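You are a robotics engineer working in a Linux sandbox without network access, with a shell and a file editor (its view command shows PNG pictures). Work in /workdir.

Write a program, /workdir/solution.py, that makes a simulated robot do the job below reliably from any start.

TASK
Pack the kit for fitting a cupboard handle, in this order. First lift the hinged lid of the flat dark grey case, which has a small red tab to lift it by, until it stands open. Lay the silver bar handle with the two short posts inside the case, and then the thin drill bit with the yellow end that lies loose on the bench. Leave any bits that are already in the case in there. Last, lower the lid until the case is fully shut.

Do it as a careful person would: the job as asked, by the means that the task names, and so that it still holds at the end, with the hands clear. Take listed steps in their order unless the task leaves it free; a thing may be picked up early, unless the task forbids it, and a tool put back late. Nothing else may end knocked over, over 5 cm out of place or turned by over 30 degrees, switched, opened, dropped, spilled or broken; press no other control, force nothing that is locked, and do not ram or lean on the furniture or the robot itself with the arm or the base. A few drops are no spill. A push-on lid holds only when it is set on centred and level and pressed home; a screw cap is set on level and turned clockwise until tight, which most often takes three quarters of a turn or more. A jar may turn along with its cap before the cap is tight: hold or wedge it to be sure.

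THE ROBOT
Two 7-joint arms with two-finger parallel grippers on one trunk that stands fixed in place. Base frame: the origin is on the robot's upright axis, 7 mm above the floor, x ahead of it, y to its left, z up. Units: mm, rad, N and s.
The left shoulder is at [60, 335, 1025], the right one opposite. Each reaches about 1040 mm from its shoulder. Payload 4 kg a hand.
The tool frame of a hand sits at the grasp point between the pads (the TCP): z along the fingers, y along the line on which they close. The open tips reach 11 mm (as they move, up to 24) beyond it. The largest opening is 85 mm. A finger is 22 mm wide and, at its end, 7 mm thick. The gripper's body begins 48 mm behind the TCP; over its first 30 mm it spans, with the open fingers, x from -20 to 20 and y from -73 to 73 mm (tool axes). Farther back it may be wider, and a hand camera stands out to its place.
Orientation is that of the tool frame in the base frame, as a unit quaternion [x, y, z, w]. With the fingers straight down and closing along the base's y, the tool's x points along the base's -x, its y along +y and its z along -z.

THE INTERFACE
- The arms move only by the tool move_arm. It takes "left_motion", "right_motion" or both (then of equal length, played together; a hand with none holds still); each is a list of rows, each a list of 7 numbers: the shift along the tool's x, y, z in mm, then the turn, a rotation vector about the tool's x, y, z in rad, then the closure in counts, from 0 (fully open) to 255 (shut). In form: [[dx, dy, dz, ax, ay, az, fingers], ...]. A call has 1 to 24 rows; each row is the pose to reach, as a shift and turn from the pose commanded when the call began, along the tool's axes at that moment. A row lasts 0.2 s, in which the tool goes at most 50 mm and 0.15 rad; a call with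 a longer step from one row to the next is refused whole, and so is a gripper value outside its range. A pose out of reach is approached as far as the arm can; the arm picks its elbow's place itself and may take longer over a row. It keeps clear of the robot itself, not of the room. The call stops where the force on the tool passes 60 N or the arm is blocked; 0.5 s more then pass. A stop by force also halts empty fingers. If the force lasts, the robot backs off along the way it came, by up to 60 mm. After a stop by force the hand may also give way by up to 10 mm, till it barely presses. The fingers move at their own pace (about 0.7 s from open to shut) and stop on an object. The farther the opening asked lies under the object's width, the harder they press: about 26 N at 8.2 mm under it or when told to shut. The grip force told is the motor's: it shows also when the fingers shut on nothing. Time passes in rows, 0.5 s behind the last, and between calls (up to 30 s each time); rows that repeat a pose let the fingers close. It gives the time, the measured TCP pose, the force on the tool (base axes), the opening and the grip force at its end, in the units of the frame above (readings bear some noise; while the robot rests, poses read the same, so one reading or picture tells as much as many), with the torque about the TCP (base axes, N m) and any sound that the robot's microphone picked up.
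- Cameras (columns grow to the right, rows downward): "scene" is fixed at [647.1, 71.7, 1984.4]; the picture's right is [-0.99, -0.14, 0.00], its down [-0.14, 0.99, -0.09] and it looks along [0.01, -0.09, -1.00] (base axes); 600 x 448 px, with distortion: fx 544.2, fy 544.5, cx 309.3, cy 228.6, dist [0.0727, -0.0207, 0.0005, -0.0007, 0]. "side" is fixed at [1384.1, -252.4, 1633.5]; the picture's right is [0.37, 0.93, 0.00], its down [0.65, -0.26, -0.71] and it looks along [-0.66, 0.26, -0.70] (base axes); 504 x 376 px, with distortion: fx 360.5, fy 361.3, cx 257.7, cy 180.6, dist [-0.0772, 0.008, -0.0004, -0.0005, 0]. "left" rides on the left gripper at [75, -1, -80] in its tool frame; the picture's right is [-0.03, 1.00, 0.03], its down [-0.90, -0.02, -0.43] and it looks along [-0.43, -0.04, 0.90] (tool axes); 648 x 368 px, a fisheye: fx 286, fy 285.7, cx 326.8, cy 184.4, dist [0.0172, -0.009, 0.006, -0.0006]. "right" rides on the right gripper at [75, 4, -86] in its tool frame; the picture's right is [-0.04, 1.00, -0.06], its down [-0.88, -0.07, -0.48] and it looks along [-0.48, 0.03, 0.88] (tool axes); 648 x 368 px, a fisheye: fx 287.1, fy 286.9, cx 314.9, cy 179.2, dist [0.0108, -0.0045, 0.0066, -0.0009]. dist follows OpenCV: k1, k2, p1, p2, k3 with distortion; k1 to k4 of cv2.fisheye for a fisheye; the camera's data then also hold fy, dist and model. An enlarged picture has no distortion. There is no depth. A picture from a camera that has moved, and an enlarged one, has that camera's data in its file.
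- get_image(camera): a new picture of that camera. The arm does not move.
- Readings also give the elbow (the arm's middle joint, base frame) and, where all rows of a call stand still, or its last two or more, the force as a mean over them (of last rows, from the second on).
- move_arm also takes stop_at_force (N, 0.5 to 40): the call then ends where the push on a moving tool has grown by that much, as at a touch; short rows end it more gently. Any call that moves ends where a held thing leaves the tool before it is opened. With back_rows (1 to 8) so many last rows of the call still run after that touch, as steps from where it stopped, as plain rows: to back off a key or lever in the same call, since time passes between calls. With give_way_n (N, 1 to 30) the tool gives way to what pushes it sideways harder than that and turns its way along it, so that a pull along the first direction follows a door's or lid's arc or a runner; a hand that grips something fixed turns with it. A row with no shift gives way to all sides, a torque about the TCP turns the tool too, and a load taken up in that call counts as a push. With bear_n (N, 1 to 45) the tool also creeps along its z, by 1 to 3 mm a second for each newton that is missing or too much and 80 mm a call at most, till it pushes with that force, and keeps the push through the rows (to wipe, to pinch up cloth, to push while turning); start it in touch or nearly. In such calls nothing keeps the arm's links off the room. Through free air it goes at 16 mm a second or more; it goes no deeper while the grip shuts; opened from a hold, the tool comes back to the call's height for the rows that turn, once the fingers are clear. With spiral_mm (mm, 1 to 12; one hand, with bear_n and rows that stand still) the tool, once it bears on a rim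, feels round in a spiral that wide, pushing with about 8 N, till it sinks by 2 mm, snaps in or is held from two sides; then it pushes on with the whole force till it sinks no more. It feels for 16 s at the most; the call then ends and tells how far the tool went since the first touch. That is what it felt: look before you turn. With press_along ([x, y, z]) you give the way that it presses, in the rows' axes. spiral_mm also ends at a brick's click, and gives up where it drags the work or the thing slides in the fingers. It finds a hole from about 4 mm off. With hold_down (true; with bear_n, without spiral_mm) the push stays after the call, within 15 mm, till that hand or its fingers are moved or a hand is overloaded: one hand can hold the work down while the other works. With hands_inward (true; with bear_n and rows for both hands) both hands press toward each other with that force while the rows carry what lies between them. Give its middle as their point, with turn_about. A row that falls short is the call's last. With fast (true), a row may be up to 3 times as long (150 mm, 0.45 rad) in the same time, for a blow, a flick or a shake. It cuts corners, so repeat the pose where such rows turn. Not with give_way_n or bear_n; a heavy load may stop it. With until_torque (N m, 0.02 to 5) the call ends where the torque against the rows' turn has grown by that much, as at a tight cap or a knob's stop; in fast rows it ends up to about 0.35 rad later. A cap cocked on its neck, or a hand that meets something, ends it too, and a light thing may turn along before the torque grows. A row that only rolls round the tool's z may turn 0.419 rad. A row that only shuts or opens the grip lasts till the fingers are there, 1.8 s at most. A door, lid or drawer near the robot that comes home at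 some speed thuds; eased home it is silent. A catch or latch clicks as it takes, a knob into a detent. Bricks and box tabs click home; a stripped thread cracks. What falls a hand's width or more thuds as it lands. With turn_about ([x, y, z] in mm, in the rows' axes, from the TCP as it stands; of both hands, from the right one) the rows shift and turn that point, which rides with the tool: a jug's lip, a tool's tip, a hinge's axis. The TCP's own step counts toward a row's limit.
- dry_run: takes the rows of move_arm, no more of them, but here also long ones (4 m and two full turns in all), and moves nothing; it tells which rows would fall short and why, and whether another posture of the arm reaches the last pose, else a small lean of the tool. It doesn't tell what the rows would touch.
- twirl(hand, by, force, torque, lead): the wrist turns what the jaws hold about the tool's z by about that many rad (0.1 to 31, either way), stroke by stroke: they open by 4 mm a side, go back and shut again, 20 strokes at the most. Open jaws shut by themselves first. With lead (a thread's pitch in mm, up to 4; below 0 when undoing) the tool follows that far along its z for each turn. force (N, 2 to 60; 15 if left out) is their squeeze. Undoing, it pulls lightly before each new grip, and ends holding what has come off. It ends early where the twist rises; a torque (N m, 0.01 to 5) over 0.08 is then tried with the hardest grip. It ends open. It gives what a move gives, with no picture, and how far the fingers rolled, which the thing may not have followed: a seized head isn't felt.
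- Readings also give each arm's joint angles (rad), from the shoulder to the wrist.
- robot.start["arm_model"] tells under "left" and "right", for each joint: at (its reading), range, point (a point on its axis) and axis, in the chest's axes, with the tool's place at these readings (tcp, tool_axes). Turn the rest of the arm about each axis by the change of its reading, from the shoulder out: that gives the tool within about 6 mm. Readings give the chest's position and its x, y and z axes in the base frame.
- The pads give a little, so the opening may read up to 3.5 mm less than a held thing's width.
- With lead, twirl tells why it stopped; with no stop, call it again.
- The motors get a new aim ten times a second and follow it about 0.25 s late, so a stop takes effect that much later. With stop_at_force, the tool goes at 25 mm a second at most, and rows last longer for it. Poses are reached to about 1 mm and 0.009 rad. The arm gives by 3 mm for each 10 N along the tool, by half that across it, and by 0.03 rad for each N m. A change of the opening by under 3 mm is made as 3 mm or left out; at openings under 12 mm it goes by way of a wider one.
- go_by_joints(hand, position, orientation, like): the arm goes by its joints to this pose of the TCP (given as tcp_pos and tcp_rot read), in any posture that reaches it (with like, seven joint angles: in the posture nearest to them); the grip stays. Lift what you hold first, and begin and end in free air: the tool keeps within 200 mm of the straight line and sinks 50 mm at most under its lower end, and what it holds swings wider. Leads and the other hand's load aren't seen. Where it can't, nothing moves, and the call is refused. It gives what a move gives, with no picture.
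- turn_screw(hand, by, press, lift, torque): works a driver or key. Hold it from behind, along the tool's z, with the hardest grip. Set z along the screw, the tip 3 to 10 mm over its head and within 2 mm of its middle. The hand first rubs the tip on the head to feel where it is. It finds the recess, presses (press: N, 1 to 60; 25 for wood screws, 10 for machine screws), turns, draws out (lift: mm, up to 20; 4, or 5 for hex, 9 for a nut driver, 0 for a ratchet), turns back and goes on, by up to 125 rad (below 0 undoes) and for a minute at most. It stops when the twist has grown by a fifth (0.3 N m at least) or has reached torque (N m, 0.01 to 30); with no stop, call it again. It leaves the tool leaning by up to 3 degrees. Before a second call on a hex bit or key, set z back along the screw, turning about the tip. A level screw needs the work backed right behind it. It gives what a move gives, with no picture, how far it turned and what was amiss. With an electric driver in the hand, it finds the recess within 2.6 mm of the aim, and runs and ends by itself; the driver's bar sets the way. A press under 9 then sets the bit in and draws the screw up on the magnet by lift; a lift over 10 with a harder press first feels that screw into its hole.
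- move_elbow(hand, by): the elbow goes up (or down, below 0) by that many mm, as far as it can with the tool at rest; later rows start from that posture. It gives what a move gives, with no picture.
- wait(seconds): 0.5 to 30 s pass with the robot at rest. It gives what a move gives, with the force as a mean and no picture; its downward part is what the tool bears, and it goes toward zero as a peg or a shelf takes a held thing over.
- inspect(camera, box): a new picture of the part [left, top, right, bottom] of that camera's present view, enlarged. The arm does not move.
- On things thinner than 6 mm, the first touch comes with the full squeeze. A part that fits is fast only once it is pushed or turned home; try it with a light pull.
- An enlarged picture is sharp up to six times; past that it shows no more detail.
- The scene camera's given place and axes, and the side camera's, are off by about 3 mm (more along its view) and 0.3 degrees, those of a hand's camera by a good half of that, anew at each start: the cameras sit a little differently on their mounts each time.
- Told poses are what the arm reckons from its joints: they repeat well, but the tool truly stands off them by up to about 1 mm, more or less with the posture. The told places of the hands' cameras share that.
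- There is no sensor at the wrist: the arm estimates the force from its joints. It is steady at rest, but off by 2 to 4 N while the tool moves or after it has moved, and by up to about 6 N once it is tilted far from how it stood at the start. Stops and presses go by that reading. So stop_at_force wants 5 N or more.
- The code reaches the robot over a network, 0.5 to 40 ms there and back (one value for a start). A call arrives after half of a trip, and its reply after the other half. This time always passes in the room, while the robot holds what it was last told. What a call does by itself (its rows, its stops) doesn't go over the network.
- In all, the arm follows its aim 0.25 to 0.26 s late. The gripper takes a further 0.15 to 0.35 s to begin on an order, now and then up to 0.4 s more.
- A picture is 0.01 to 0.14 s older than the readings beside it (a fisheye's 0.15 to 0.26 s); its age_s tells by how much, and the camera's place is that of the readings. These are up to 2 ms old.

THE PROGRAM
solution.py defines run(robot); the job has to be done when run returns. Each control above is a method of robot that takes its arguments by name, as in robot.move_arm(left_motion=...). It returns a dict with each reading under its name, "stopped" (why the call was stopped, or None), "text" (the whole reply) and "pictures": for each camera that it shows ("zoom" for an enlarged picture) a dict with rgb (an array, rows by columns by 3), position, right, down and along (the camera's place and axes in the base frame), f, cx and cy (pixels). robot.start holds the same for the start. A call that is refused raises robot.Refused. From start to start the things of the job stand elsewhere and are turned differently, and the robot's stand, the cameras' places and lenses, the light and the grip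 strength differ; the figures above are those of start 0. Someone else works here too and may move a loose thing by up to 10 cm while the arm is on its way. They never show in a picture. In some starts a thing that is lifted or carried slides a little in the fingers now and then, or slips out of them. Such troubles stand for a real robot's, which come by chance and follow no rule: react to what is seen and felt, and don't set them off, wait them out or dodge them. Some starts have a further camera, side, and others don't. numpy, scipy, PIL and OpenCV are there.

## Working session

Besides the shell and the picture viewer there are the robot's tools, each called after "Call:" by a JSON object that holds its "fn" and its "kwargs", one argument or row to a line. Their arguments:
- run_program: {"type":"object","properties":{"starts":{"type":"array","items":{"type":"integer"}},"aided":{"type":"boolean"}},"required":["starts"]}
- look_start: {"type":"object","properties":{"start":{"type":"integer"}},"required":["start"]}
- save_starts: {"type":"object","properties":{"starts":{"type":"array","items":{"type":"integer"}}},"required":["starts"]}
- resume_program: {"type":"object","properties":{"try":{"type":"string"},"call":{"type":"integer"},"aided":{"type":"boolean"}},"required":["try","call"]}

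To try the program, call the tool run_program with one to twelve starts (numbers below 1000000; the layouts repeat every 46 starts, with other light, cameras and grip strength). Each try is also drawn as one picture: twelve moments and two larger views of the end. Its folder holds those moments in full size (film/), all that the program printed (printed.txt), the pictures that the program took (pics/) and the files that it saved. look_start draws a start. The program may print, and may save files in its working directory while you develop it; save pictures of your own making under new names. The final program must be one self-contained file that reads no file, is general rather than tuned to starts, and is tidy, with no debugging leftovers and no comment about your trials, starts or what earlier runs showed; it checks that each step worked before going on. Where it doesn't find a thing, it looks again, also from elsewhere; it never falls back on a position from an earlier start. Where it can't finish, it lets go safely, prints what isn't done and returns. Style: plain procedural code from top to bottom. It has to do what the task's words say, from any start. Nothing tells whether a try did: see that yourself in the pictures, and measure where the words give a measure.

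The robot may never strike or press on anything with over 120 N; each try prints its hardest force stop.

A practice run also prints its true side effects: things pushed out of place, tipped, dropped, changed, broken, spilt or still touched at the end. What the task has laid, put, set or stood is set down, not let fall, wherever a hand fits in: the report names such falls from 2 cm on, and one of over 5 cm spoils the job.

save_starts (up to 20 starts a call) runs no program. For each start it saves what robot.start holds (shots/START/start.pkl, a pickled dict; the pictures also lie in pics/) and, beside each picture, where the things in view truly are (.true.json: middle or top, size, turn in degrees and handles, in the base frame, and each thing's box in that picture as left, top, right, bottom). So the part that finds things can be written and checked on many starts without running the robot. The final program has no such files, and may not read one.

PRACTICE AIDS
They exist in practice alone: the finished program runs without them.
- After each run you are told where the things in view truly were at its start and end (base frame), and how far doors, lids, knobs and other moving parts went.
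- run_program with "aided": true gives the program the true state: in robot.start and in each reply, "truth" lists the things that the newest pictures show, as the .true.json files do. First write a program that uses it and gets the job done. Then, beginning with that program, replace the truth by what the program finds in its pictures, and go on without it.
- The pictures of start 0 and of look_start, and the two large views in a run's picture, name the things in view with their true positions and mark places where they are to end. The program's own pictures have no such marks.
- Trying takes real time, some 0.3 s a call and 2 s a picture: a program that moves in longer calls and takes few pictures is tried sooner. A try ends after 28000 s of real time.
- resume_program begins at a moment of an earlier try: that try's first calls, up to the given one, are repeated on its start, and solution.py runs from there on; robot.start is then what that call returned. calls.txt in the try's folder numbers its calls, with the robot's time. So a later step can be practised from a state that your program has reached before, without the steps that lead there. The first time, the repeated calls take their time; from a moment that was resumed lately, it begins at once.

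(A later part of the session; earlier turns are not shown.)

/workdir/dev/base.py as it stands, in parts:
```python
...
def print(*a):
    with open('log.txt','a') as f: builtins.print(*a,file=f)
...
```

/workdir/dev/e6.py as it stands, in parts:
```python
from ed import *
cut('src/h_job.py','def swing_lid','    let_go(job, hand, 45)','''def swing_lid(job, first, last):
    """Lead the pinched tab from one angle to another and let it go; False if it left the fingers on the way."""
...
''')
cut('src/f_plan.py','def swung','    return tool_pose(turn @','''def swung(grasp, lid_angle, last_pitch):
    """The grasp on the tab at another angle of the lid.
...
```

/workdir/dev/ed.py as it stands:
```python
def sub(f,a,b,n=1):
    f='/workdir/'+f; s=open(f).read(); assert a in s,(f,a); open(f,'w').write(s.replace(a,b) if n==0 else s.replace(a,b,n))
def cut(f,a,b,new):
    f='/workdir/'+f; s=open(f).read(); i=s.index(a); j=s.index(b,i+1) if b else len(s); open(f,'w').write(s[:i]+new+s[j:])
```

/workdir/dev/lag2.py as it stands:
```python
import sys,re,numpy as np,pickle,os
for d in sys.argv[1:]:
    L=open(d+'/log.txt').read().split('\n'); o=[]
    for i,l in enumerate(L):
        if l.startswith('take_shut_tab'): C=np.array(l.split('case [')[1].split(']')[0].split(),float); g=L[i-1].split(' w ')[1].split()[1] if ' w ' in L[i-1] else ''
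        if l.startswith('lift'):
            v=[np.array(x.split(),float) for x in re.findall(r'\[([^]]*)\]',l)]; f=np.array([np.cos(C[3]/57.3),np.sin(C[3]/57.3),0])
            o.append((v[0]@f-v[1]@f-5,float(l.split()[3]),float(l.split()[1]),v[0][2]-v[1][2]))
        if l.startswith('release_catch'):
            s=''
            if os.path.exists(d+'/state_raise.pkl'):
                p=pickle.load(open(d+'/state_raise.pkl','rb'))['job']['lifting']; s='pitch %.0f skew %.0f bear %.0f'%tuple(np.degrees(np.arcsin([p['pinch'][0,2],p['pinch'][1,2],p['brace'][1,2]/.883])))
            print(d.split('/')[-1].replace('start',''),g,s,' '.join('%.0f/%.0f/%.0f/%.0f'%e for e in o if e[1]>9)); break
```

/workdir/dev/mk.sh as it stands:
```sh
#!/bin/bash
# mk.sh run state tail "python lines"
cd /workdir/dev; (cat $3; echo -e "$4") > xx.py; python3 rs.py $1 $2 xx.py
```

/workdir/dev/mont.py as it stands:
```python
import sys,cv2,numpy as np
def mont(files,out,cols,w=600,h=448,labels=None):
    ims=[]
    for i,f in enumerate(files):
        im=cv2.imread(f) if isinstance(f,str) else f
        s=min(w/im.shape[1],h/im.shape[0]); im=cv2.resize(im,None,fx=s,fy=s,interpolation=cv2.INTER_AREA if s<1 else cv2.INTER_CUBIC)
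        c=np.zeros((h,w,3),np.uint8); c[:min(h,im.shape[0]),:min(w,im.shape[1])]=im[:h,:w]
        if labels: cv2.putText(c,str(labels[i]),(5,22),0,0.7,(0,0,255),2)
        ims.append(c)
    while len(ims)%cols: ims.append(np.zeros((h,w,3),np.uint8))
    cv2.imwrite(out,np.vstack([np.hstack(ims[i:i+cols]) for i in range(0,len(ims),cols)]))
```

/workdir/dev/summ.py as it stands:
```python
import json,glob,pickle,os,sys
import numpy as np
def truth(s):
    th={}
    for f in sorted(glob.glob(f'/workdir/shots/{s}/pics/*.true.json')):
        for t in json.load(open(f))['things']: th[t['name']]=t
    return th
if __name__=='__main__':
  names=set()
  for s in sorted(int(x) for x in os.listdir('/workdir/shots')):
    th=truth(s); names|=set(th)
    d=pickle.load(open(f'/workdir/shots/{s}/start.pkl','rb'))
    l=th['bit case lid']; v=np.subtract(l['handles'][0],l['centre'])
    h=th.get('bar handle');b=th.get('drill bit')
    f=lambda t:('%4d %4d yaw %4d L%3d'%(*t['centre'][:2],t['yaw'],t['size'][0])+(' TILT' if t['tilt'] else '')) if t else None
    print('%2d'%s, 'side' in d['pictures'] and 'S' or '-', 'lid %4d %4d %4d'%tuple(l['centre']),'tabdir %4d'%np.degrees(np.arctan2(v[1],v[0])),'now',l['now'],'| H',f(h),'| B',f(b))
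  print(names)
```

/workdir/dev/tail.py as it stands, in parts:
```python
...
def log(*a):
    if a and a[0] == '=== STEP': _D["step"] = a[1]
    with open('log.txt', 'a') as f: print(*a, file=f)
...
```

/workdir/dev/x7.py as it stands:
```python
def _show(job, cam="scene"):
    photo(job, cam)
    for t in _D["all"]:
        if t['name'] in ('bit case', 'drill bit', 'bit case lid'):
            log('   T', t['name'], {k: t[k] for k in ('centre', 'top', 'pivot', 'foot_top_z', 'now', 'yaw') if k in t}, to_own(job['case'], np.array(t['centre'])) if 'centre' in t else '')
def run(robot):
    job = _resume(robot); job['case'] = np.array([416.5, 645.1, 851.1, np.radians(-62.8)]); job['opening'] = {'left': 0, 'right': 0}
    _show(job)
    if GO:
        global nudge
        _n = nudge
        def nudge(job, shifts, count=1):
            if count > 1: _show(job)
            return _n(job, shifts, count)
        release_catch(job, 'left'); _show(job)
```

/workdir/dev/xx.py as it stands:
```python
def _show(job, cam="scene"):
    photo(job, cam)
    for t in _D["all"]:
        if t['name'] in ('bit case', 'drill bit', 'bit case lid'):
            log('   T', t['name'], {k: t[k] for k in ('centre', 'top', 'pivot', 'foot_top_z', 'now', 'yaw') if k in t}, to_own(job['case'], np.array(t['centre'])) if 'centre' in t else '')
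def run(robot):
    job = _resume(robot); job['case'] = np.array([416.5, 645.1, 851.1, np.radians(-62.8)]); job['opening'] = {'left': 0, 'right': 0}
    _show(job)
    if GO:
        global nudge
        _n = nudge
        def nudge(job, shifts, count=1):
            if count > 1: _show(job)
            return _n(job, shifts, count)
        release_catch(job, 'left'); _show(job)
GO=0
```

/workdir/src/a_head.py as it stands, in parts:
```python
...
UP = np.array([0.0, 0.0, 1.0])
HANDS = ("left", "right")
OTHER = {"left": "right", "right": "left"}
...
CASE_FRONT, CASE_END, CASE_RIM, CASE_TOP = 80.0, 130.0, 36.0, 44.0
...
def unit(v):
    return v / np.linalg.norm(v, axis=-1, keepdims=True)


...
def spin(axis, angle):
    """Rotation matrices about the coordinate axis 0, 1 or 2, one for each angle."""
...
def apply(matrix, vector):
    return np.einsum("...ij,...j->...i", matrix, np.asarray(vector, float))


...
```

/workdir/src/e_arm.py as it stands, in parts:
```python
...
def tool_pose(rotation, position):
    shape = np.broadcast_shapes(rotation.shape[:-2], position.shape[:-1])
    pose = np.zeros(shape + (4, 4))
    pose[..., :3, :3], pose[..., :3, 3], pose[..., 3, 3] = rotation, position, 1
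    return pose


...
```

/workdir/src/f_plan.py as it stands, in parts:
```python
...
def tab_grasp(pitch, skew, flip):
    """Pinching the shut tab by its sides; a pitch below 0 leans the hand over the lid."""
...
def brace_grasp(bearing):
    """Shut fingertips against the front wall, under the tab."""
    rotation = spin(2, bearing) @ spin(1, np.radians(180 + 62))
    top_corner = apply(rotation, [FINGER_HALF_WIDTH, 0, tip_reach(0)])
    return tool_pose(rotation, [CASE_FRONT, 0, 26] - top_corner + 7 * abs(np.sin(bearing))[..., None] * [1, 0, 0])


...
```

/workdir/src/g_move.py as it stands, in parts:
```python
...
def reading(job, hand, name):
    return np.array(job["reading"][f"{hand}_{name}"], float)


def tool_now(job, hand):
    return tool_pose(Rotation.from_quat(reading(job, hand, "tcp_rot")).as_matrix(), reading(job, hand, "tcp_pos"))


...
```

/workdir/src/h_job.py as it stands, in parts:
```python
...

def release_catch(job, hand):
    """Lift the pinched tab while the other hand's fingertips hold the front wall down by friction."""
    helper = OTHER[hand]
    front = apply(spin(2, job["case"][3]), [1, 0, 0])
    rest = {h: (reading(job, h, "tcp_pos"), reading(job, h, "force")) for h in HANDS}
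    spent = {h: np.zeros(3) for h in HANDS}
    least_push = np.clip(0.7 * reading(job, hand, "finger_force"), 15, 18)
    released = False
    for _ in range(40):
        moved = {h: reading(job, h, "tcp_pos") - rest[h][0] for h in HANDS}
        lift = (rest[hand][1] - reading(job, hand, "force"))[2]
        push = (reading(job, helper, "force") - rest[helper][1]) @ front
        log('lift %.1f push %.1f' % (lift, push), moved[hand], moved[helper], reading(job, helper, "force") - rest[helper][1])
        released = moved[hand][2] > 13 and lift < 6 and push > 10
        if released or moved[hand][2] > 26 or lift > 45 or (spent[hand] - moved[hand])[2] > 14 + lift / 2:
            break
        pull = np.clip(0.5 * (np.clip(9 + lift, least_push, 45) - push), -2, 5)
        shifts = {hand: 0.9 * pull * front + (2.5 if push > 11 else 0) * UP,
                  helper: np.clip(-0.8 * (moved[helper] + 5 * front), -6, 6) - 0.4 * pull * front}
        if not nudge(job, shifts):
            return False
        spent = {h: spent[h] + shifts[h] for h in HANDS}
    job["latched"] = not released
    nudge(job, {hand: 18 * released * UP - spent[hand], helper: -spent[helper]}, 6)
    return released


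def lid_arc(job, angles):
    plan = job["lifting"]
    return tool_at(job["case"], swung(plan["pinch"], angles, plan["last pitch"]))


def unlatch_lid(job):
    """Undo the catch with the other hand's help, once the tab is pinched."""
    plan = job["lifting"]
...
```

```bash
cd /workdir; cp -r src /tmp/src_ctx_start; cat dev/ed.py; cd dev; python3 - <<'E'
from ed import *
sub('h_job.py', '''        shifts = {hand: 0.9 * pull * front + (2.5 if push > 11 else 0) * UP,
                  helper: np.clip(-0.8 * (moved[helper] + 5 * front), -6, 6) - 0.4 * pull * front}
''', '''        shifts = {hand: 0.9 * pull * front + (2.5 if push > 11 else 0) * UP,
                  helper: np.clip(-0.8 * (moved[helper] + 5 * front), -6, 6) - 0.4 * pull * front}
        shifts[hand] -= max((spent[hand] + shifts[hand] - moved[hand]) @ across - 20, 0) * across
        log('   lead', (spent[hand] - moved[hand]) @ across, spent[hand] - moved[hand], spent[helper] - moved[helper])
''')
sub('h_job.py', '''    rest = {h: (reading(job, h, "tcp_pos"), reading(job, h, "force")) for h in HANDS}
''', '''    fingers = tool_now(job, hand)[:3, 2]
    across = unit(front - (front @ fingers) * fingers)
    rest = {h: (reading(job, h, "tcp_pos"), reading(job, h, "force")) for h in HANDS}
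''')
E
cd ..; dev/mk.sh 050_start86 open x7.py "GO=1"
```

```text
def sub(f,a,b,n=1):
    f='/workdir/'+f; s=open(f).read(); assert a in s,(f,a); open(f,'w').write(s.replace(a,b) if n==0 else s.replace(a,b,n))
def cut(f,a,b,new):
    f='/workdir/'+f; s=open(f).read(); i=s.index(a); j=s.index(b,i+1) if b else len(s); open(f,'w').write(s[:i]+new+s[j:])
1701 solution.py
call 18Traceback (most recent call last):
  File "<stdin>", line 2, in <module>
  File "/workdir/dev/ed.py", line 2, in sub
    f='/workdir/'+f; s=open(f).read(); assert a in s,(f,a); open(f,'w').write(s.replace(a,b) if n==0 else s.replace(a,b,n))
                       ~~~~^^^
FileNotFoundError: [Errno 2] No such file or directory: '/workdir/h_job.py'
```

Call:
{"fn": "resume_program", "kwargs": {
  "try": "050_start86",
  "call": 43,
  "aided": true
}}

```text
start 86: the program ran to its end; ended at 107 s after 16 calls; force stops 0; side effects: bit case was pushed out of place; bit case lid is still touched; picture: runs/052_start86/film.png
truly, at the start (base frame, mm): bit case lid middle [510.0, 839.0, 891.0], turned to -0.0 degrees (shut 0.0, open 100.0); bar handle middle [595.0, 487.0, 858.0], turned -85.0 degrees; bit case top [510.0, 838.0, 855.0], turned 160.0 degrees; drill bit middle [329.0, 425.0, 859.0], turned -57.0 degrees
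truly, at the end (base frame, mm): bit case lid middle [416.0, 646.0, 896.0], turned to 0.0 degrees (shut 0.0, open 100.0); bar handle middle [595.0, 487.0, 858.0], turned -85.0 degrees; bit case top [416.0, 645.0, 860.0], turned 27.0 degrees; drill bit middle [329.0, 425.0, 859.0], turned -57.0 degrees; bit case middle [415.0, 646.0, 874.0], turned 27.0 degrees
truly, parts that move: bit case lid turns from 0 (shut) to 100 (open) degrees: -0 at the start, -0 to 0.1 on the way, 0 at the end
```

```bash
cd /workdir; grep -E "^lift|lead|   T bit case|release" runs/052_start86/log.txt | cut -c1-160
```

```text
   T bit case lid {'centre': [418.0, 644.0, 893.0], 'pivot': [381.0, 717.0, 896.0], 'now': 0.0} [ 1.7  0.8 41.9]
   T bit case {'top': [418.0, 644.0, 857.0], 'yaw': 27.0} 
   T bit case {'centre': [418.0, 645.0, 871.0], 'foot_top_z': [851.0, 891.0], 'yaw': 27.0} [ 0.8  1.3 19.9]
lift 0.0 push 0.0 [0. 0. 0.] [0. 0. 0.] [0. 0. 0.]
lift -2.2 push 2.0 [ 1.2 -2.  -0.3] [-0.7  3.2 -0.8] [ 1.6 -1.4  0.2]
lift -1.4 push 9.2 [ 2.4 -1.8 -0.1] [ 0.6  3.7 -0.6] [ 0.8 -9.9  0.2]
lift -1.2 push 11.2 [ 3.7 -2.   0. ] [ 1.8  3.4 -0.2] [  3.6 -10.7  -0.3]
lift 3.5 push 17.4 [ 3.4 -2.2  1.6] [1.5 3.5 0.8] [  3.8 -17.6   0. ]
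lift 4.9 push 16.9 [ 2.8 -2.2  3.2] [0.6 3.4 2.7] [  4.9 -16.5   4.8]
lift 4.9 push 18.4 [ 2.4 -2.   4.4] [0.4 3.9 3.8] [  6.6 -17.3   5.4]
lift 9.4 push 18.7 [ 1.2 -1.7  5.5] [-0.8  4.3  5.1] [  7.9 -17.    7.4]
lift 10.9 push 19.0 [ 0.6 -1.2  6.5] [-1.1  5.1  5.9] [  7.4 -17.6   9.7]
lift 15.8 push 20.6 [ 0.5 -0.9  7.1] [-1.3  5.5  6.4] [  8.2 -19.   13.4]
lift 17.6 push 23.5 [ 0.1 -1.4  7.4] [-1.6  5.   6.4] [  9.5 -21.5  17.7]
release_catch ['left'] -> False case [416.5 645.1 851.1 -62.8] real 29
   T bit case lid {'centre': [416.0, 646.0, 896.0], 'pivot': [379.0, 720.0, 895.0], 'now': 0.0} [-1.  -0.  44.9]
   T bit case {'top': [416.0, 645.0, 860.0], 'yaw': 26.0} 
   T bit case {'centre': [415.0, 646.0, 874.0], 'foot_top_z': [851.0, 897.0], 'yaw': 26.0} [-1.5 -0.9 22.9]
```

```bash
cd /workdir; tail -9 runs/052_start86/log.txt | head -5 | cut -c1-330
```

```text
lift 17.6 push 23.5 [ 0.1 -1.4  7.4] [-1.6  5.   6.4] [  9.5 -21.5  17.7]
  13 move l n1 t107 [454.8 566.  913.9] F [-0.6  1.7 -0.9] w 49.9 32.6 q [ 0.8  0.6  0.   1.6 -0.4  1.1 -1. ]  ['stops so far: 1', 'stopped in row 1 (right hand): the arm was blocked (hand on the other arm); the commanded pose is now the measured one']
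  13 move r n1 t107 [449.9 546.3 882. ] F [2.5 0.1 0. ] w 0.0 19.6 q [ 1.   1.3 -0.   0.6  1.2  0.5 -1.4]  ['stops so far: 1', 'stopped in row 1 (right hand): the arm was blocked (hand on the other arm); the commanded pose is now the measured one']
release_catch ['left'] -> False case [416.5 645.1 851.1 -62.8] real 29
  PIC 2 scene T case [415. 646. 856. -64.] lid 0.0 H [581.1 485.8 851.  -85. ] [851.0, 864.0] B [305.6 461.1 851.  -57. ]
```

```bash
cd /workdir; grep -l "other arm" runs/*/log.txt | tr '\n' ' '; echo; grep -ho "blocked ([^)]*)" runs/0[3-5]*/log.txt | sort | uniq -c; python3 - <<'E'
import pickle,glob,numpy as np
np.set_printoptions(precision=1,suppress=True)
for f in sorted(glob.glob('runs/0[2-5]*/state_raise.pkl'))[-60:]:
    j=pickle.load(open(f,'rb'))['job']; p=j['lifting']; z=p['brace'][:3,2]; zp=p['pinch'][:3,2]
    print(f.split('/')[1], 'b%d p%d s%d |'%(round(np.degrees(np.arctan2(-z[1],-z[0]))), round(np.degrees(np.arctan2(zp[0],-zp[2]))), round(np.degrees(np.arcsin(zp[1])))),end=' ')
E
```

```text
runs/011_start85/log.txt runs/018_start2/log.txt runs/034_start32/log.txt runs/044_start29/log.txt runs/052_start86/log.txt 
      1 blocked (forearm on something outside)
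      6 blocked (hand on the other arm)
027_start20 b0 p35 s0 | 027_start23 b0 p35 s0 | 027_start24 b0 p35 s0 | 027_start26 b0 p45 s0 | 034_start28 b0 p35 s0 | 034_start29 b0 p35 s0 | 034_start31 b0 p35 s0 | 034_start32 b10 p45 s0 | 034_start33 b0 p35 s0 | 034_start34 b0 p35 s0 | 034_start35 b0 p35 s0 | 034_start36 b0 p45 s0 | 034_start37 b0 p45 s0 | 034_start39 b0 p35 s0 | 034_start41 b0 p35 s0 | 034_start42 b0 p45 s0 | 049_start39 b0 p25 s0 | 050_start28 b0 p35 s0 | 050_start32 b0 p25 s0 | 050_start37 b0 p35 s0 | 050_start42 b0 p35 s0 | 050_start44 b0 p35 s0 | 050_start45 b0 p35 s0 | 050_start46 b0 p35 s0 | 050_start70 b20 p25 s0 | 050_start73 b0 p25 s0 | 050_start76 b0 p35 s0 | 050_start86 b-30 p25 s0 | 050_start89 b0 p35 s0 | 
```

```bash
cd /workdir; for r in 034_start32 044_start29 018_start2; do grep -B3 -A1 "other arm" runs/$r/log.txt | cut -c1-200; echo; done; cat dev/lib.py | head -40
```

```text
  83 move l n1 t166 [539.1  94.  916.6] F [  3.6  19.9 -24.2] w 49.5 19.8 q [-0.1  0.6 -0.   1.6 -0.7  0.9 -1.3]  
  83 move r n1 t166 [539.   87.8 887.5] F [ -1.6 -19.5  21.3] w 0.0 14.9 q [ 0.2  0.9  0.1  1.7  1.5  0.9 -2.5]  
lift 20.2 push 19.1 [-1.3 -6.4  1.3] [-1.5  8.2  0.7] [ -2.1 -19.1  22.9]
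  84 move l n1 t167 [538.8  94.  916.3] F [-0.3  0.3 -2.1] w 49.5 19.7 q [-0.2  0.6 -0.   1.6 -0.7  0.9 -1.3]  ['stops so far: 1', 'stopped in row 1 (left hand): the arm was blocked (hand on the other
  84 move r n1 t167 [539.1  88.1 887.6] F [ 0.1 -1.6  1.1] w 0.0 15.3 q [ 0.2  0.9  0.1  1.7  1.5  0.9 -2.5]  ['stops so far: 1', 'stopped in row 1 (left hand): the arm was blocked (hand on the other 
release_catch ['left'] -> False case [540.7 190.9 859.  -90.2] real 414
--
  113 move l n1 t211 [538.9  89.  917.1] F [  4.4  22.5 -24.4] w 49.5 19.8 q [-0.2  0.6 -0.   1.6 -0.7  0.9 -1.3]  ['stops so far: 1']
  113 move r n1 t211 [537.   82.8 886.9] F [ -4.1 -22.2  20.5] w 0.0 14.9 q [ 0.2  0.9  0.1  1.7  1.5  1.  -2.5]  ['stops so far: 1']
lift 22.3 push 21.7 [-0.1 -7.3  1.9] [-0.7  7.9  1.3] [ -3.6 -21.6  21.2]
  114 move l n1 t212 [538.7  89.3 917.6] F [-0.4  1.7 -1.4] w 49.5 20.1 q [-0.2  0.6  0.   1.6 -0.7  0.9 -1.3]  ['stops so far: 2', 'stopped in row 1 (left hand): the arm was blocked (hand on the othe
  114 move r n1 t212 [536.5  83.3 887.7] F [ 0.9 -1.6 -0.7] w 0.0 15.1 q [ 0.2  0.9  0.1  1.7  1.5  1.  -2.5]  ['stops so far: 2', 'stopped in row 1 (left hand): the arm was blocked (hand on the other
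release_catch ['left'] -> False case [539.9 186.1 859.  -91. ] real 550

  REFUSED go_by_joints ['right'] it found no way there; nothing moved
  95 move r n1 t340 [429.2 556.1 974.3] F [ 1.6  0.4 -0.4] w 84.8 0.0 q [ 1.1  1.3  0.7  0.5 -1.   0.6  1.9]  
  REFUSED go_by_joints ['right'] it found no way there; nothing moved
  97 move r n2 t342 [428.5 554.3 973. ] F [ 1.  -1.1  1.3] w 84.8 0.1 q [ 1.1  1.3  0.7  0.5 -1.   0.6  1.9]  ['right hand out of reach, approached as far as the arm can: row 1 (row 1: the arm would m
  98 go_b r n0 t346 [280.4 566.9 983.4] F [2.4 0.5 1.1] w 84.8 0.0 q [ 1.3  1.1 -0.   0.6 -0.   0.6  1.1] {'dq': 0.02} 

  39 move l n1 t75 [802.9  12.  899.9] F [-5.4 16.7 -4.7] w 50.1 42.4 q [-0.2  1.2  0.   0.5 -0.5  1.2 -2. ]  
  39 move r n1 t75 [794.1  -9.8 873.6] F [  9.  -18.6   0.8] w 0.0 34.4 q [ 0.1  1.3  0.1  0.7  1.1  1.2 -1.9]  
lift 0.2 push 16.6 [ 2.1  2.9 -1.9] [-1.9  5.8  0.5] [  8.2 -14.6   3.7]
  40 move l n1 t76 [802.7  11.3 899.9] F [ 4.   2.1 -3.6] w 50.1 42.7 q [-0.2  1.2  0.   0.5 -0.5  1.2 -2. ]  ['stops so far: 1', 'stopped in row 1 (left hand): the arm was blocked (hand on the other 
  40 move r n1 t76 [793.9 -10.6 873. ] F [ 1.  -5.9 -3.8] w 0.0 34.7 q [ 0.1  1.3  0.1  0.7  1.1  1.2 -1.9]  ['stops so far: 1', 'stopped in row 1 (left hand): the arm was blocked (hand on the other a
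release_catch ['left'] -> False case [767.4  93.1 846.1 291.5] real 175
--
  67 move l n1 t120 [803.   15.5 899.6] F [-4.5 16.3 -6.9] w 50.1 43.1 q [-0.2  1.2  0.   0.5 -0.6  1.2 -2. ]  ['stops so far: 1']
  67 move r n1 t120 [793.7  -6.2 873.4] F [ 10.5 -19.2   0. ] w 0.0 34.0 q [ 0.1  1.3  0.   0.7  1.1  1.2 -1.8]  ['stops so far: 1']
lift 1.8 push 17.5 [ 0.9  3.  -2.8] [-2.2  5.1  0.3] [  9.9 -14.9   4.5]
  68 move l n1 t121 [803.5  15.  899. ] F [ 0.7  1.  -2.5] w 50.1 42.7 q [-0.2  1.2  0.   0.5 -0.5  1.2 -2. ]  ['stops so far: 2', 'stopped in row 1 (left hand): the arm was blocked (hand on the other
  68 move r n1 t121 [794.   -6.5 872.5] F [ 1.1 -5.1 -3.2] w 0.0 34.5 q [ 0.1  1.3  0.1  0.7  1.1  1.2 -1.8]  ['stops so far: 2', 'stopped in row 1 (left hand): the arm was blocked (hand on the other 
release_catch ['left'] -> False case [768.6  96.7 846.1 291.1] real 305
--
  96 move l n1 t174 [805.   21.5 899. ] F [-5.5 17.6 -6.9] w 50.1 42.6 q [-0.2  1.2  0.   0.5 -0.5  1.2  1.1]  ['stops so far: 2']
  96 move r n1 t174 [795.5   0.3 873.2] F [  9.5 -18.4  -1.2] w 0.0 34.9 q [ 0.1  1.3  0.1  0.7  1.2  1.1 -1.9]  ['stops so far: 2']
lift 0.9 push 16.2 [ 1.5  2.7 -2.5] [-2.   5.4 -0.4] [  9.1 -13.9   3.5]
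  97 move l n1 t176 [805.4  20.8 898.8] F [ 3.2  2.1 -3.5] w 50.1 42.2 q [-0.2  1.2  0.   0.4 -0.5  1.2  1.1]  ['stops so far: 3', 'stopped in row 1 (left hand): the arm was blocked (hand on the other
  97 move r n1 t176 [795.8  -0.4 872.9] F [ 1.8 -4.8 -4.6] w 0.0 35.1 q [ 0.1  1.3  0.1  0.7  1.1  1.1 -1.8]  ['stops so far: 3', 'stopped in row 1 (left hand): the arm was blocked (hand on the other 
release_catch ['left'] -> False case [771.5 103.9 846.1 290.5] real 452
--
  127 move l n1 t231 [808.4  22.4 905.3] F [-4.  18.1 -8.3] w 50.1 43.0 q [-0.2  1.2  0.   0.4 -0.6  1.2 -2. ]  ['stops so far: 3']
  127 move r n1 t231 [796.6   3.2 873. ] F [  7.3 -19.   -1.7] w 0.0 34.6 q [ 0.1  1.3  0.   0.8  1.2  1.1 -1.9]  ['stops so far: 3']
lift 2.8 push 15.5 [3.9 0.7 3.1] [-2.2  5.1  0. ] [  5.8 -14.4   2.5]
  128 move l n1 t232 [809.4  21.6 904.7] F [ 1.4  4.6 -3.8] w 50.1 43.1 q [-0.2  1.2  0.   0.4 -0.6  1.2 -2. ]  ['stops so far: 4', 'stopped in row 1 (left hand): the arm was blocked (hand on the othe
  128 move r n1 t232 [797.6   0.9 872.1] F [ 2.  -7.  -5.9] w 0.0 34.3 q [ 0.1  1.3  0.1  0.8  1.2  1.1 -1.9]  ['stops so far: 4', 'stopped in row 1 (left hand): the arm was blocked (hand on the other
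release_catch ['left'] -> False case [773.2 106.8 846.1 289.9] real 598
--
  159 move l n1 t289 [812.1  26.4 905.1] F [-3.  16.3 -8. ] w 50.1 42.2 q [-0.2  1.1  0.   0.7 -0.8  1.1  1.3]  ['stops so far: 4']
  159 move r n1 t289 [802.9   6.7 874.9] F [  8.3 -19.2   0.2] w 0.0 34.2 q [ 0.1  1.3  0.1  0.7  1.1  1.1 -1.8]  ['stops so far: 4']
lift 5.4 push 16.4 [3.2 1.6 3.8] [-2.2  5.   0.3] [  7.1 -14.9   3.1]
  160 move l n1 t290 [812.5  26.3 904.9] F [-0.3  4.3 -2.2] w 50.1 42.0 q [-0.2  1.1  0.   0.7 -0.8  1.1  1.3]  ['stops so far: 5', 'stopped in row 1 (left hand): the arm was blocked (hand on the othe
  160 move r n1 t290 [803.6   5.5 874.1] F [ 1.6 -7.1 -3.2] w 0.0 34.6 q [ 0.1  1.3  0.1  0.7  1.1  1.1 -1.8]  ['stops so far: 5', 'stopped in row 1 (left hand): the arm was blocked (hand on the other
release_catch ['left'] -> False case [777.8 109.8 846.1 290.5] real 761

import glob,pickle,sys,time,json
sys.path.insert(0,'/workdir/dev')
from mont import mont
from summ import truth
for _f in sorted(glob.glob('/workdir/src/[a-y]_*.py')): exec(compile(open(_f).read(),_f,'exec'))
def start(s): return pickle.load(open(f'/workdir/shots/{s}/start.pkl','rb'))
def true_case(T):
    L=T['bit case lid']; c=np.array(L['centre']); t=np.array(L['handles'][0]); p=np.array(L['pivot']); f=unit((t-p)*[1,1,0]); 
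    return np.array([c[0],c[1],c[2]-40,np.arctan2(f[1],f[0])])
np.set_printoptions(precision=2,suppress=True,linewidth=200)
```

```bash
cd /workdir; python3 dev/lag2.py runs/034_start32 runs/050_* 2>&1 | cut -c1-200; grep -E "^lift|release" runs/034_start32/log.txt | cut -c1-100 | tail -32;  grep -E "^lift|release" runs/050_start32/log.txt | cut -c1-100
```

```text
034_32 19.6 pitch 45 skew 0 bear -10 -1/9/3/-0 -0/13/2/-0 4/14/1/2 5/16/3/2 7/15/3/3 7/17/6/3 12/12/-1/16
050_28 28.5 pitch 35 skew 0 bear 0 -1/10/0/-0 -0/15/0/-0 -0/18/1/0 -1/18/2/1 -1/20/5/1 -1/20/7/1 -0/17/-4/18
050_32 19.6 pitch 25 skew 0 bear 0 -1/10/0/-0 -2/15/1/-1 -1/16/1/-0 1/16/2/1 2/13/-4/10 2/14/-3/12 2/14/-3/14 2/14/-3/15
050_37 25.5 pitch 35 skew 0 bear 0 -1/12/-0/-0 -1/16/3/0 -0/19/-1/7 -0/19/-2/9 -1/19/-1/8 -1/18/-0/10 -1/19/0/13 -1/18/0/16
050_42 26.9 pitch 35 skew 0 bear 0 -2/11/-1/-0 -1/14/1/-0 -1/17/2/0 -1/18/3/1 0/18/-4/12 -0/18/-3/14 -0/19/-3/16
050_44 34.4 pitch 35 skew 0 bear 0 -1/13/0/0 -1/16/0/0 -0/19/-4/7 -0/20/-3/9 0/20/-2/11 -0/19/-3/13 -1/20/-2/14
050_45 33.1 pitch 35 skew 0 bear 0 -1/10/-2/-0 -1/14/-1/-0 -1/18/0/0 -1/19/1/0 -0/21/-2/9 -0/20/-1/10 -0/19/-1/12 -0/18/-0/13 -1/18/0/14
050_46 33.7 pitch 35 skew 0 bear 0 -0/14/-1/-0 -0/17/2/-0 -0/18/3/-0 -0/20/5/0 -0/20/6/0 -0/19/9/0 1/18/-2/17
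050_70 21.7 pitch 25 skew 0 bear -20 -0/14/-4/4 -0/17/-0/5 0/19/0/7 0/19/0/9 1/18/1/11 0/17/1/13 0/17/0/14
050_73 34.1 pitch 25 skew 0 bear 0 -0/10/-2/-1 -0/15/-2/-1 -0/18/-1/-1 -0/20/1/-0 -0/21/2/0 0/21/-1/9 -0/20/-0/9 0/18/-1/12 0/16/-1/14
050_76 34.8 pitch 35 skew 0 bear 0 -2/12/1/0 -2/16/3/-0 -2/20/3/-0 -2/20/6/0 -2/20/8/0 -2/19/11/1 -2/19/0/17
050_86 32.5 pitch 25 skew 0 bear 30 0/15/3/0 0/18/5/0 1/19/4/0 0/18/8/0 1/19/9/0 1/20/12/0 1/19/18/0 1/21/23/1 0/24/24/4 0/24/26/5 24/21/-5/34
050_89 24.0 pitch 35 skew 0 bear 0 1/12/2/-0 0/14/3/0 1/18/-3/7 1/18/-1/8 1/18/-2/10 1/17/-1/11 1/17/-0/13
lift 20.0 push 20.1 [-1.2 -6.6  1.3] [-1.4  7.9  1.2] [ -1.1 -20.1  22.3]
lift 20.2 push 19.1 [-1.3 -6.4  1.3] [-1.5  8.2  0.7] [ -2.1 -19.1  22.9]
release_catch ['left'] -> False case [540.7 190.9 859.  -90.2] real 414
lift 0.0 push 0.0 [0. 0. 0.] [0. 0. 0.] [0. 0. 0.]
lift 0.8 push -0.8 [-0.8 -5.1  0.9] [0.4 5.8 0.6] [ 1.2  0.8 -0.2]
lift 1.9 push 0.8 [ 0.  -7.4  0.8] [-0.3  5.9  1.1] [ 1.6 -0.8 -0.1]
lift 3.1 push 4.9 [ 1.  -8.2 -0.5] [ 0.3  5.3 -0.5] [ 0.  -4.9  1. ]
lift 2.8 push 9.6 [ 2.1 -9.5 -1.1] [ 1.4  4.2 -1. ] [-0.7 -9.6  1. ]
lift 3.0 push 13.7 [  2.2 -10.5  -1.1] [ 1.3  3.3 -0.9] [  0.2 -13.7   1. ]
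lift 3.8 push 17.0 [  2.1 -10.6  -0.2] [1.4 3.4 0.2] [ -0.4 -17.    1.2]
lift 5.4 push 18.0 [  2.  -10.4   1.4] [1.5 3.4 1.8] [  1.1 -18.    2.7]
lift 9.5 push 20.0 [  2.1 -10.1   1.8] [1.6 3.8 2.1] [  0.4 -20.    6.1]
lift 12.3 push 20.3 [ 1.2 -9.3  2.2] [0.8 5.2 2.8] [  1.9 -20.3   9.3]
lift 15.1 push 20.8 [ 1.  -9.   2.4] [0.5 5.5 2.9] [  1.  -20.8  13. ]
lift 18.9 push 21.7 [ 0.9 -8.8  2.1] [0.2 5.9 2.6] [  0.2 -21.7  16.5]
lift 19.6 push 21.6 [ 0.1 -7.8  1.7] [-0.9  6.9  1.6] [ -0.1 -21.6  18.4]
lift 20.8 push 21.7 [ 0.1 -7.3  1.5] [-0.6  7.6  1.1] [ -1.3 -21.7  19.9]
lift 22.3 push 21.7 [-0.1 -7.3  1.9] [-0.7  7.9  1.3] [ -3.6 -21.6  21.2]
release_catch ['left'] -> False case [539.9 186.1 859.  -91. ] real 550
lift 0.0 push 0.0 [0. 0. 0.] [0. 0. 0.] [0. 0. 0.]
lift 0.5 push 1.4 [ 0.8 -3.   0.1] [1.1 5.  0.2] [ 0.2 -1.4 -0.2]
lift -0.1 push 4.8 [ 1.1 -5.  -0.1] [ 1.3  4.  -0.3] [ 1.2 -4.8  0.3]
lift -0.5 push 9.9 [ 1.4 -5.9  0.2] [ 1.9  3.3 -0.2] [ 1.2 -9.9  0.3]
lift -1.0 push 14.2 [ 1.8 -6.3  0.1] [ 2.2  3.1 -0.2] [  1.5 -14.2   1. ]
lift 1.8 push 17.0 [ 2.2 -6.4  0.7] [ 2.3  2.9 -0.2] [  2.1 -17.    1.9]
lift 2.1 push 18.3 [ 2.3 -8.5  3.7] [ 2.1  3.5 -0.2] [  2.9 -18.4   1.9]
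lift 2.9 push 17.3 [ 1.3 -8.6  5.5] [ 0.6  4.9 -0.2] [  5.2 -17.4   1.9]
lift 3.0 push 17.2 [ 0.7 -9.1  8.2] [ 0.2  5.3 -0.2] [  5.2 -17.3   1.6]
lift 2.7 push 16.2 [  0.3 -11.   11. ] [-0.1  6.3 -0.1] [  5.1 -16.3   1.3]
lift 3.4 push 14.1 [  0.2 -11.3  12.8] [-0.2  6.3  0. ] [  6.  -14.2  -0.3]
lift 2.9 push 14.2 [  0.  -13.2  15.5] [-0.5  6.3  0. ] [  5.7 -14.3  -0.6]
release_catch ['left'] -> True case [541.8 193.5 859.  -91.1] real 706
lift 0.0 push 0.0 [0. 0. 0.] [0. 0. 0.] [0. 0. 0.]
lift 0.7 push 6.3 [ 1.  -1.4 -1. ] [ 1.8  2.  -0.5] [-0.5 -6.3  1.5]
lift 0.1 push 10.3 [ 1.5 -1.2 -1.5] [ 2.1  2.4 -1. ] [  0.1 -10.3   0.9]
lift 0.8 push 14.8 [ 1.7 -1.3 -1.2] [ 2.3  2.1 -0.6] [  0.4 -14.8   0.8]
lift 1.3 push 15.8 [ 1.4 -1.3  0.5] [1.8 2.7 0.7] [  2.6 -15.7   0.1]
lift 1.8 push 15.7 [ 0.6 -1.5  1.8] [0.7 4.9 0.6] [  3.9 -15.6   0.9]
lift -3.8 push 13.4 [ 0.1 -1.9  8.1] [-0.2  4.9 -1.9] [  4.9 -13.3   0.4]
lift -2.7 push 14.3 [ 0.2 -2.2  9.9] [-0.1  5.  -1.7] [  4.3 -14.2  -1.1]
lift -3.1 push 14.1 [ 0.5 -2.1 12. ] [-0.1  5.1 -1.7] [  4.4 -14.   -2.4]
lift -2.8 push 13.7 [ 0.2 -1.9 14.6] [-0.1  5.1 -0.7] [  5.  -13.6  -4.2]
release_catch ['left'] -> True case [541.9 194.5 859.2 -88.7] real 246
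```

```bash
cd /workdir/dev; python3 - <<'E'
from ed import *
sub('src/h_job.py', '''        shifts = {hand: 0.9 * pull * front + (2.5 if push > 11 else 0) * UP,
                  helper: np.clip(-0.8 * (moved[helper] + 5 * front), -6, 6) - 0.4 * pull * front}
''', '''        shifts = {hand: 0.9 * pull * front + (2.5 if push > 11 else 0) * UP,
                  helper: np.clip(-0.8 * (moved[helper] + 5 * front), -6, 6) - 0.4 * pull * front}
        shifts[hand] -= max((spent[hand] + shifts[hand] - moved[hand]) @ across - 20, 0) * across
        log('   lead', (spent[hand] - moved[hand]) @ across, spent[hand] - moved[hand], spent[helper] - moved[helper])
''')
sub('src/h_job.py', '''    rest = {h: (reading(job, h, "tcp_pos"), reading(job, h, "force")) for h in HANDS}
''', '''    fingers = tool_now(job, hand)[:3, 2]
    across = unit(front - (front @ fingers) * fingers)
    rest = {h: (reading(job, h, "tcp_pos"), reading(job, h, "force")) for h in HANDS}
''')
sub('src/f_plan.py', '''    return tool_pose(rotation, [CASE_FRONT, 0, 26] - top_corner + 7 * abs(np.sin(bearing))[..., None] * [1, 0, 0])
''', '''    aside = np.sin(bearing)[..., None]
    return tool_pose(rotation, [CASE_FRONT, 0, 26] - top_corner + abs(aside) * [7, 0, 0] - aside * [0, 10, 0])
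''')
E
cd ..; python3 - <<'E'
exec(open('/workdir/dev/lib.py').read())
b=brace_grasp(np.radians([30.,0])); print(b[:,:3,3], b[:,:3,2], b[:,:3,3]+24*b[:,:3,2]); print(tab_grasp(*np.radians([[-25.],[0],[0]]))[0])
E
sed -i "s/    if GO:/    if GO:\n        nudge(job, {'right': apply(spin(2, job['case'][3]), [0, 5, 0])})/" dev/x7.py; sed -i "s/^        global nudge//; s/^def run(robot):/def run(robot):\n    global nudge/" dev/x7.py; python3 -c "
import pickle;print(pickle.load(open('/workdir/runs/050_start86/state_raise.pkl','rb'))['job']['lifting']['brace'].round(2))"; dev/mk.sh 050_start86 open x7.py "GO=1"
```

```text
[[106.32   8.18  27.55]
 [106.35   0.    27.55]] [[-0.76 -0.44 -0.47]
 [-0.88  0.   -0.47]] [[87.97 -2.42 16.29]
 [85.16  0.   16.29]]
[[-0.91  0.    0.42 90.81]
 [ 0.    1.    0.    0.  ]
 [-0.42  0.   -0.91 51.58]
 [ 0.    0.    0.    1.  ]]
[[ -0.41   0.5   -0.76 106.32]
 [  0.23   0.87   0.44 -13.18]
 [  0.88   0.    -0.47  27.55]
 [  0.     0.     0.     1.  ]]
1708 solution.py
call 18
```

Call:
{"fn": "resume_program", "kwargs": {
  "try": "050_start86",
  "call": 43,
  "aided": true
}}

```text
start 86: the program ran to its end; ended at 108 s after 18 calls; force stops 0; side effects: bit case was pushed out of place; bit case lid is still touched; picture: runs/053_start86/film.png
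truly, at the start (base frame, mm): bit case lid middle [510.0, 839.0, 891.0], turned to -0.0 degrees (shut 0.0, open 100.0); bar handle middle [595.0, 487.0, 858.0], turned -85.0 degrees; bit case top [510.0, 838.0, 855.0], turned 160.0 degrees; drill bit middle [329.0, 425.0, 859.0], turned -57.0 degrees
truly, at the end (base frame, mm): bit case lid middle [418.0, 643.0, 902.0], turned to 7.3 degrees (shut 0.0, open 100.0); bar handle middle [595.0, 487.0, 858.0], turned -85.0 degrees; bit case top [418.0, 645.0, 855.0], turned 27.0 degrees; drill bit middle [329.0, 425.0, 859.0], turned -57.0 degrees; bit case middle [418.0, 645.0, 869.0], turned 27.0 degrees
truly, parts that move: bit case lid turns from 0 (shut) to 100 (open) degrees: -0 at the start, -0 to 7.3 on the way, 7.3 at the end
```

```bash
cd /workdir; grep -E "^lift|lead|   T bit case lid|release|stopped" $(ls -dt runs/* | head -1)/log.txt | cut -c1-200
```

```text
   T bit case lid {'centre': [418.0, 644.0, 893.0], 'pivot': [381.0, 717.0, 896.0], 'now': 0.0} [ 1.7  0.8 41.9]
lift 0.0 push 0.0 [0. 0. 0.] [0. 0. 0.] [0. 0. 0.]
   lead 0.0 [0. 0. 0.] [0. 0. 0.]
lift 2.9 push 4.8 [ 1.3 -1.2  0. ] [0.8 2.3 0.7] [ 1.7 -4.5 -0.3]
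   lead 2.5768414483690463 [ 0.8 -2.8  0. ] [-3.5  3.  -0.7]
lift 2.0 push 10.5 [ 2.  -0.3 -0.3] [1.4 3.3 0.3] [  2.8 -10.4   0.8]
   lead 7.2244871566098 [ 2.1 -7.7  0.3] [-7.5  5.5 -0.9]
lift 4.2 push 14.0 [ 2.4 -0.5 -0.4] [ 1.6  3.5 -0.1] [  3.4 -14.   -1. ]
   lead 9.989402286254684 [  3.3 -10.5   0.4] [-11.4   7.6  -0.7]
lift 3.3 push 14.7 [ 2.3 -2.9  1.9] [ 1.   3.7 -0.2] [  5.9 -13.5  -0.8]
   lead 9.804583918313131 [ 4.2 -9.7  0.6] [-14.2   8.8  -0.5]
lift 3.7 push 16.2 [ 1.7 -3.   3.4] [0.3 3.6 1.3] [  7.9 -14.2   0.7]
   lead 11.736802794498592 [  5.4 -10.9   1.6] [-16.5  10.1  -1.9]
lift 7.7 push 18.8 [ 1.7 -2.8  4.9] [0.3 4.  2.4] [  9.2 -16.4   0.8]
   lead 13.037633811441633 [  5.8 -11.8   2.6] [-18.7  10.7  -4. ]
lift 9.0 push 17.5 [ 0.5 -2.4  5.9] [-0.6  4.4  3.3] [  9.2 -15.    3.7]
   lead 14.162927811259593 [  6.8 -11.9   4.1] [-19.8  10.5  -6.8]
lift 13.6 push 19.3 [ 0.2 -2.6  6.8] [-0.9  4.6  3.8] [ 10.6 -16.3   6.6]
   lead 14.983440392520112 [  7.2 -11.9   5.7] [-20.9  10.5 -10. ]
lift 14.6 push 21.7 [ 0.5 -1.9  8.1] [-0.4  5.3  4.5] [ 11.4 -18.5   7.8]
   lead 17.26081634839952 [  7.6 -13.9   6.9] [-22.8  10.2 -13.7]
lift 1.3 push 20.6 [ 1.4 -6.  18.2] [-0.6  2.7 -5.3] [ 11.9 -17.    6.3]
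   T bit case lid {'centre': [418.0, 637.0, 903.0], 'pivot': [379.0, 710.0, 899.0], 'now': 6.9} [ 7.9 -2.4 51.9]
release_catch ['left'] -> True case [416.5 645.1 851.1 -62.8] real 34
   T bit case lid {'centre': [418.0, 643.0, 902.0], 'pivot': [381.0, 717.0, 895.0], 'now': 7.3} [ 2.6  0.4 50.9]
```

```bash
cd /workdir/dev; python3 - <<'E'
from ed import *
cut('src/h_job.py', 'def release_catch', 'def lid_arc', '''def release_catch(job, hand):
    """Lift the pinched tab while the other hand's fingertips hold the front wall down by friction.

    The aims keep near to the springy hands, which would otherwise jump and tip the case as the catch gives.
    """
    helper = OTHER[hand]
    front = apply(spin(2, job["case"][3]), [1, 0, 0])
    rest = {h: (reading(job, h, "tcp_pos"), reading(job, h, "force")) for h in HANDS}
    aims = {h: np.zeros(3) for h in HANDS}
    least_push = np.clip(0.7 * reading(job, hand, "finger_force"), 15, 18)
    released = False
    for step in range(40):
        moved = {h: reading(job, h, "tcp_pos") - rest[h][0] for h in HANDS}
        lift = (rest[hand][1] - reading(job, hand, "force"))[2]
        push = (reading(job, helper, "force") - rest[helper][1]) @ front
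        log('lift %.1f push %.1f' % (lift, push), moved[hand], moved[helper], reading(job, helper, "force") - rest[helper][1], 'lead', *[round(np.linalg.norm(aims[h] - moved[h])) for h in (hand, helper)])
        released = moved[hand][2] > 13 and lift < 6 and push > 10
        if released or moved[hand][2] > 26 or lift > 45 or (aims[hand] - moved[hand])[2] > 14 + lift / 2:
            break
        pull = np.clip(0.5 * (np.clip(9 + lift, least_push, 45) - push), -2, 5)
        shifts = {hand: 0.9 * pull * front + (2.5 if push > 11 else 0) * UP,
                  helper: np.clip(-0.8 * (moved[helper] + 5 * front), -6, 6) - 0.4 * pull * front}
        for h in HANDS:
            lead = aims[h] + shifts[h] - moved[h]
            shifts[h] -= lead - lead / max(np.linalg.norm(lead) / max(step, 22), 1)
        if not nudge(job, shifts):
            return False
        aims = {h: aims[h] + shifts[h] for h in HANDS}
    job["latched"] = not released
    nudge(job, {hand: 18 * released * UP - aims[hand], helper: -aims[helper]}, 6)
    return released


''')
E
cd ..; sed -n '/=== STEP back/,$p' runs/050_start73/log.txt | grep -E "PIC|check_case|draw_along|slide_case|put_case" | cut -c1-90
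```

```text
  PIC 35 left T case [528. 135. 849. -57.] lid -0.0 H [544.1  84.  853.   34. ] [853.0, 87
check_case ['left'] -> True case [529.1 136.  848.5 -57.1] real 867
  PIC 36 left T case [528. 135. 849. -57.] lid -0.0 H [544.1  84.  853.   34. ] [853.0, 87
check_case ['left'] -> True case [528.9 135.  848.5 -57.1] real 872
slide_case [] -> True case [746.  151.2 848.5  14.9] real 906
  PIC 37 left T case [748. 152. 849.  15.] lid -0.0 H [801.  150.8 853.  105. ] [853.0, 87
check_case ['left'] -> True case [747.  153.2 848.5  14.6] real 908
draw_along [] -> True case [747.  153.2 848.5  14.6] real 936
  PIC 38 left T case [871. 116. 849.   6.] lid -0.0 H [924.4 106.5 853.   96. ] [853.0, 87
check_case ['left'] -> True case [870.3 116.7 848.5   5.9] real 938
draw_along [] -> True case [870.3 116.7 848.5   5.9] real 957
  PIC 39 left T case [870. 114. 849.   6.] lid -0.0 H [922.4 104.5 853.   96. ] [853.0, 87
check_case ['left'] -> True case [868.7 115.3 848.5   5.8] real 958
draw_along [] -> True case [868.7 115.3 848.5   5.8] real 978
  PIC 40 left T case [869. 114. 849.   6.] lid -0.0 H [922.4 104.5 853.   96. ] [853.0, 87
check_case ['left'] -> True case [869.  115.2 848.5   5.9] real 980
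draw_along [] -> True case [869.  115.2 848.5   5.9] real 1000
  PIC 41 left T case [869. 113. 849.   6.] lid -0.0 H [922.4 104.5 853.   96. ] [853.0, 87
check_case ['left'] -> True case [868.3 113.9 848.5   5.8] real 1001
draw_along [] -> True case [868.3 113.9 848.5   5.8] real 1021
put_case_back [] -> False case [867.5 113.9 848.5   5.8] real 1021
```

```bash
cd /workdir; for f in $(grep -l "plan_draw \['case'\]" runs/0[2-5]*/log.txt); do echo $f $(grep -E "PIC.*T case|^draw_along|^slide_case|STEP (back|handle)" $f | sed -E 's/.*T case (\[[^]]*\]).*/\1/; s/^(draw|slide).*/\1/; s/=== STEP //' | uniq | awk '/handle/{s=1} /back/{s=0} !s' | tr -s ' ' | tr '\n' ' ' | cut -c1-330); done
```

```text
runs/022_start43/log.txt [900. 110. 843. -50.] draw [857. 98. 843. -51.] slide [609. 171. 843. -95.] [612. 178. 843. -96.] back [612. 183. 843. -96.] slide [852. 96. 843. -47.] draw [900. 101. 843. -46.]
runs/024_start14/log.txt [875. 325. 850. -99.] draw [732. 285. 850. -99.] slide [566. 212. 850. -64.] [516. 313. 850. -64.] [514. 322. 850. -64.] [513. 322. 850. -64.] back [509. 328. 850. -63.] slide [ 734. 283. 850. -100.] draw [ 876. 327. 850. -101.]
runs/025_start14/log.txt [875. 325. 850. -99.] draw [736. 287. 850. -99.] slide [569. 215. 850. -64.] [560. 229. 850. -63.] back [555. 242. 850. -64.] slide [735. 287. 850. -98.] draw [877. 326. 850. -95.]
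runs/050_start73/log.txt [868. 118. 849. 15.] draw [748. 150. 849. 15.] slide [531. 127. 849. -57.] [528. 131. 849. -57.] back [528. 135. 849. -57.] slide [748. 152. 849. 15.] draw [871. 116. 849. 6.] draw [870. 114. 849. 6.] draw [869. 114. 849. 6.] draw [869. 113. 849. 6.] draw
runs/050_start89/log.txt [900. 110. 843. -50.] draw [852. 96. 843. -51.] slide [606. 175. 843. -95.] [602. 177. 843. -94.] back [605. 178. 843. -94.] slide [845. 96. 843. -47.] draw [898. 107. 843. -47.]
```

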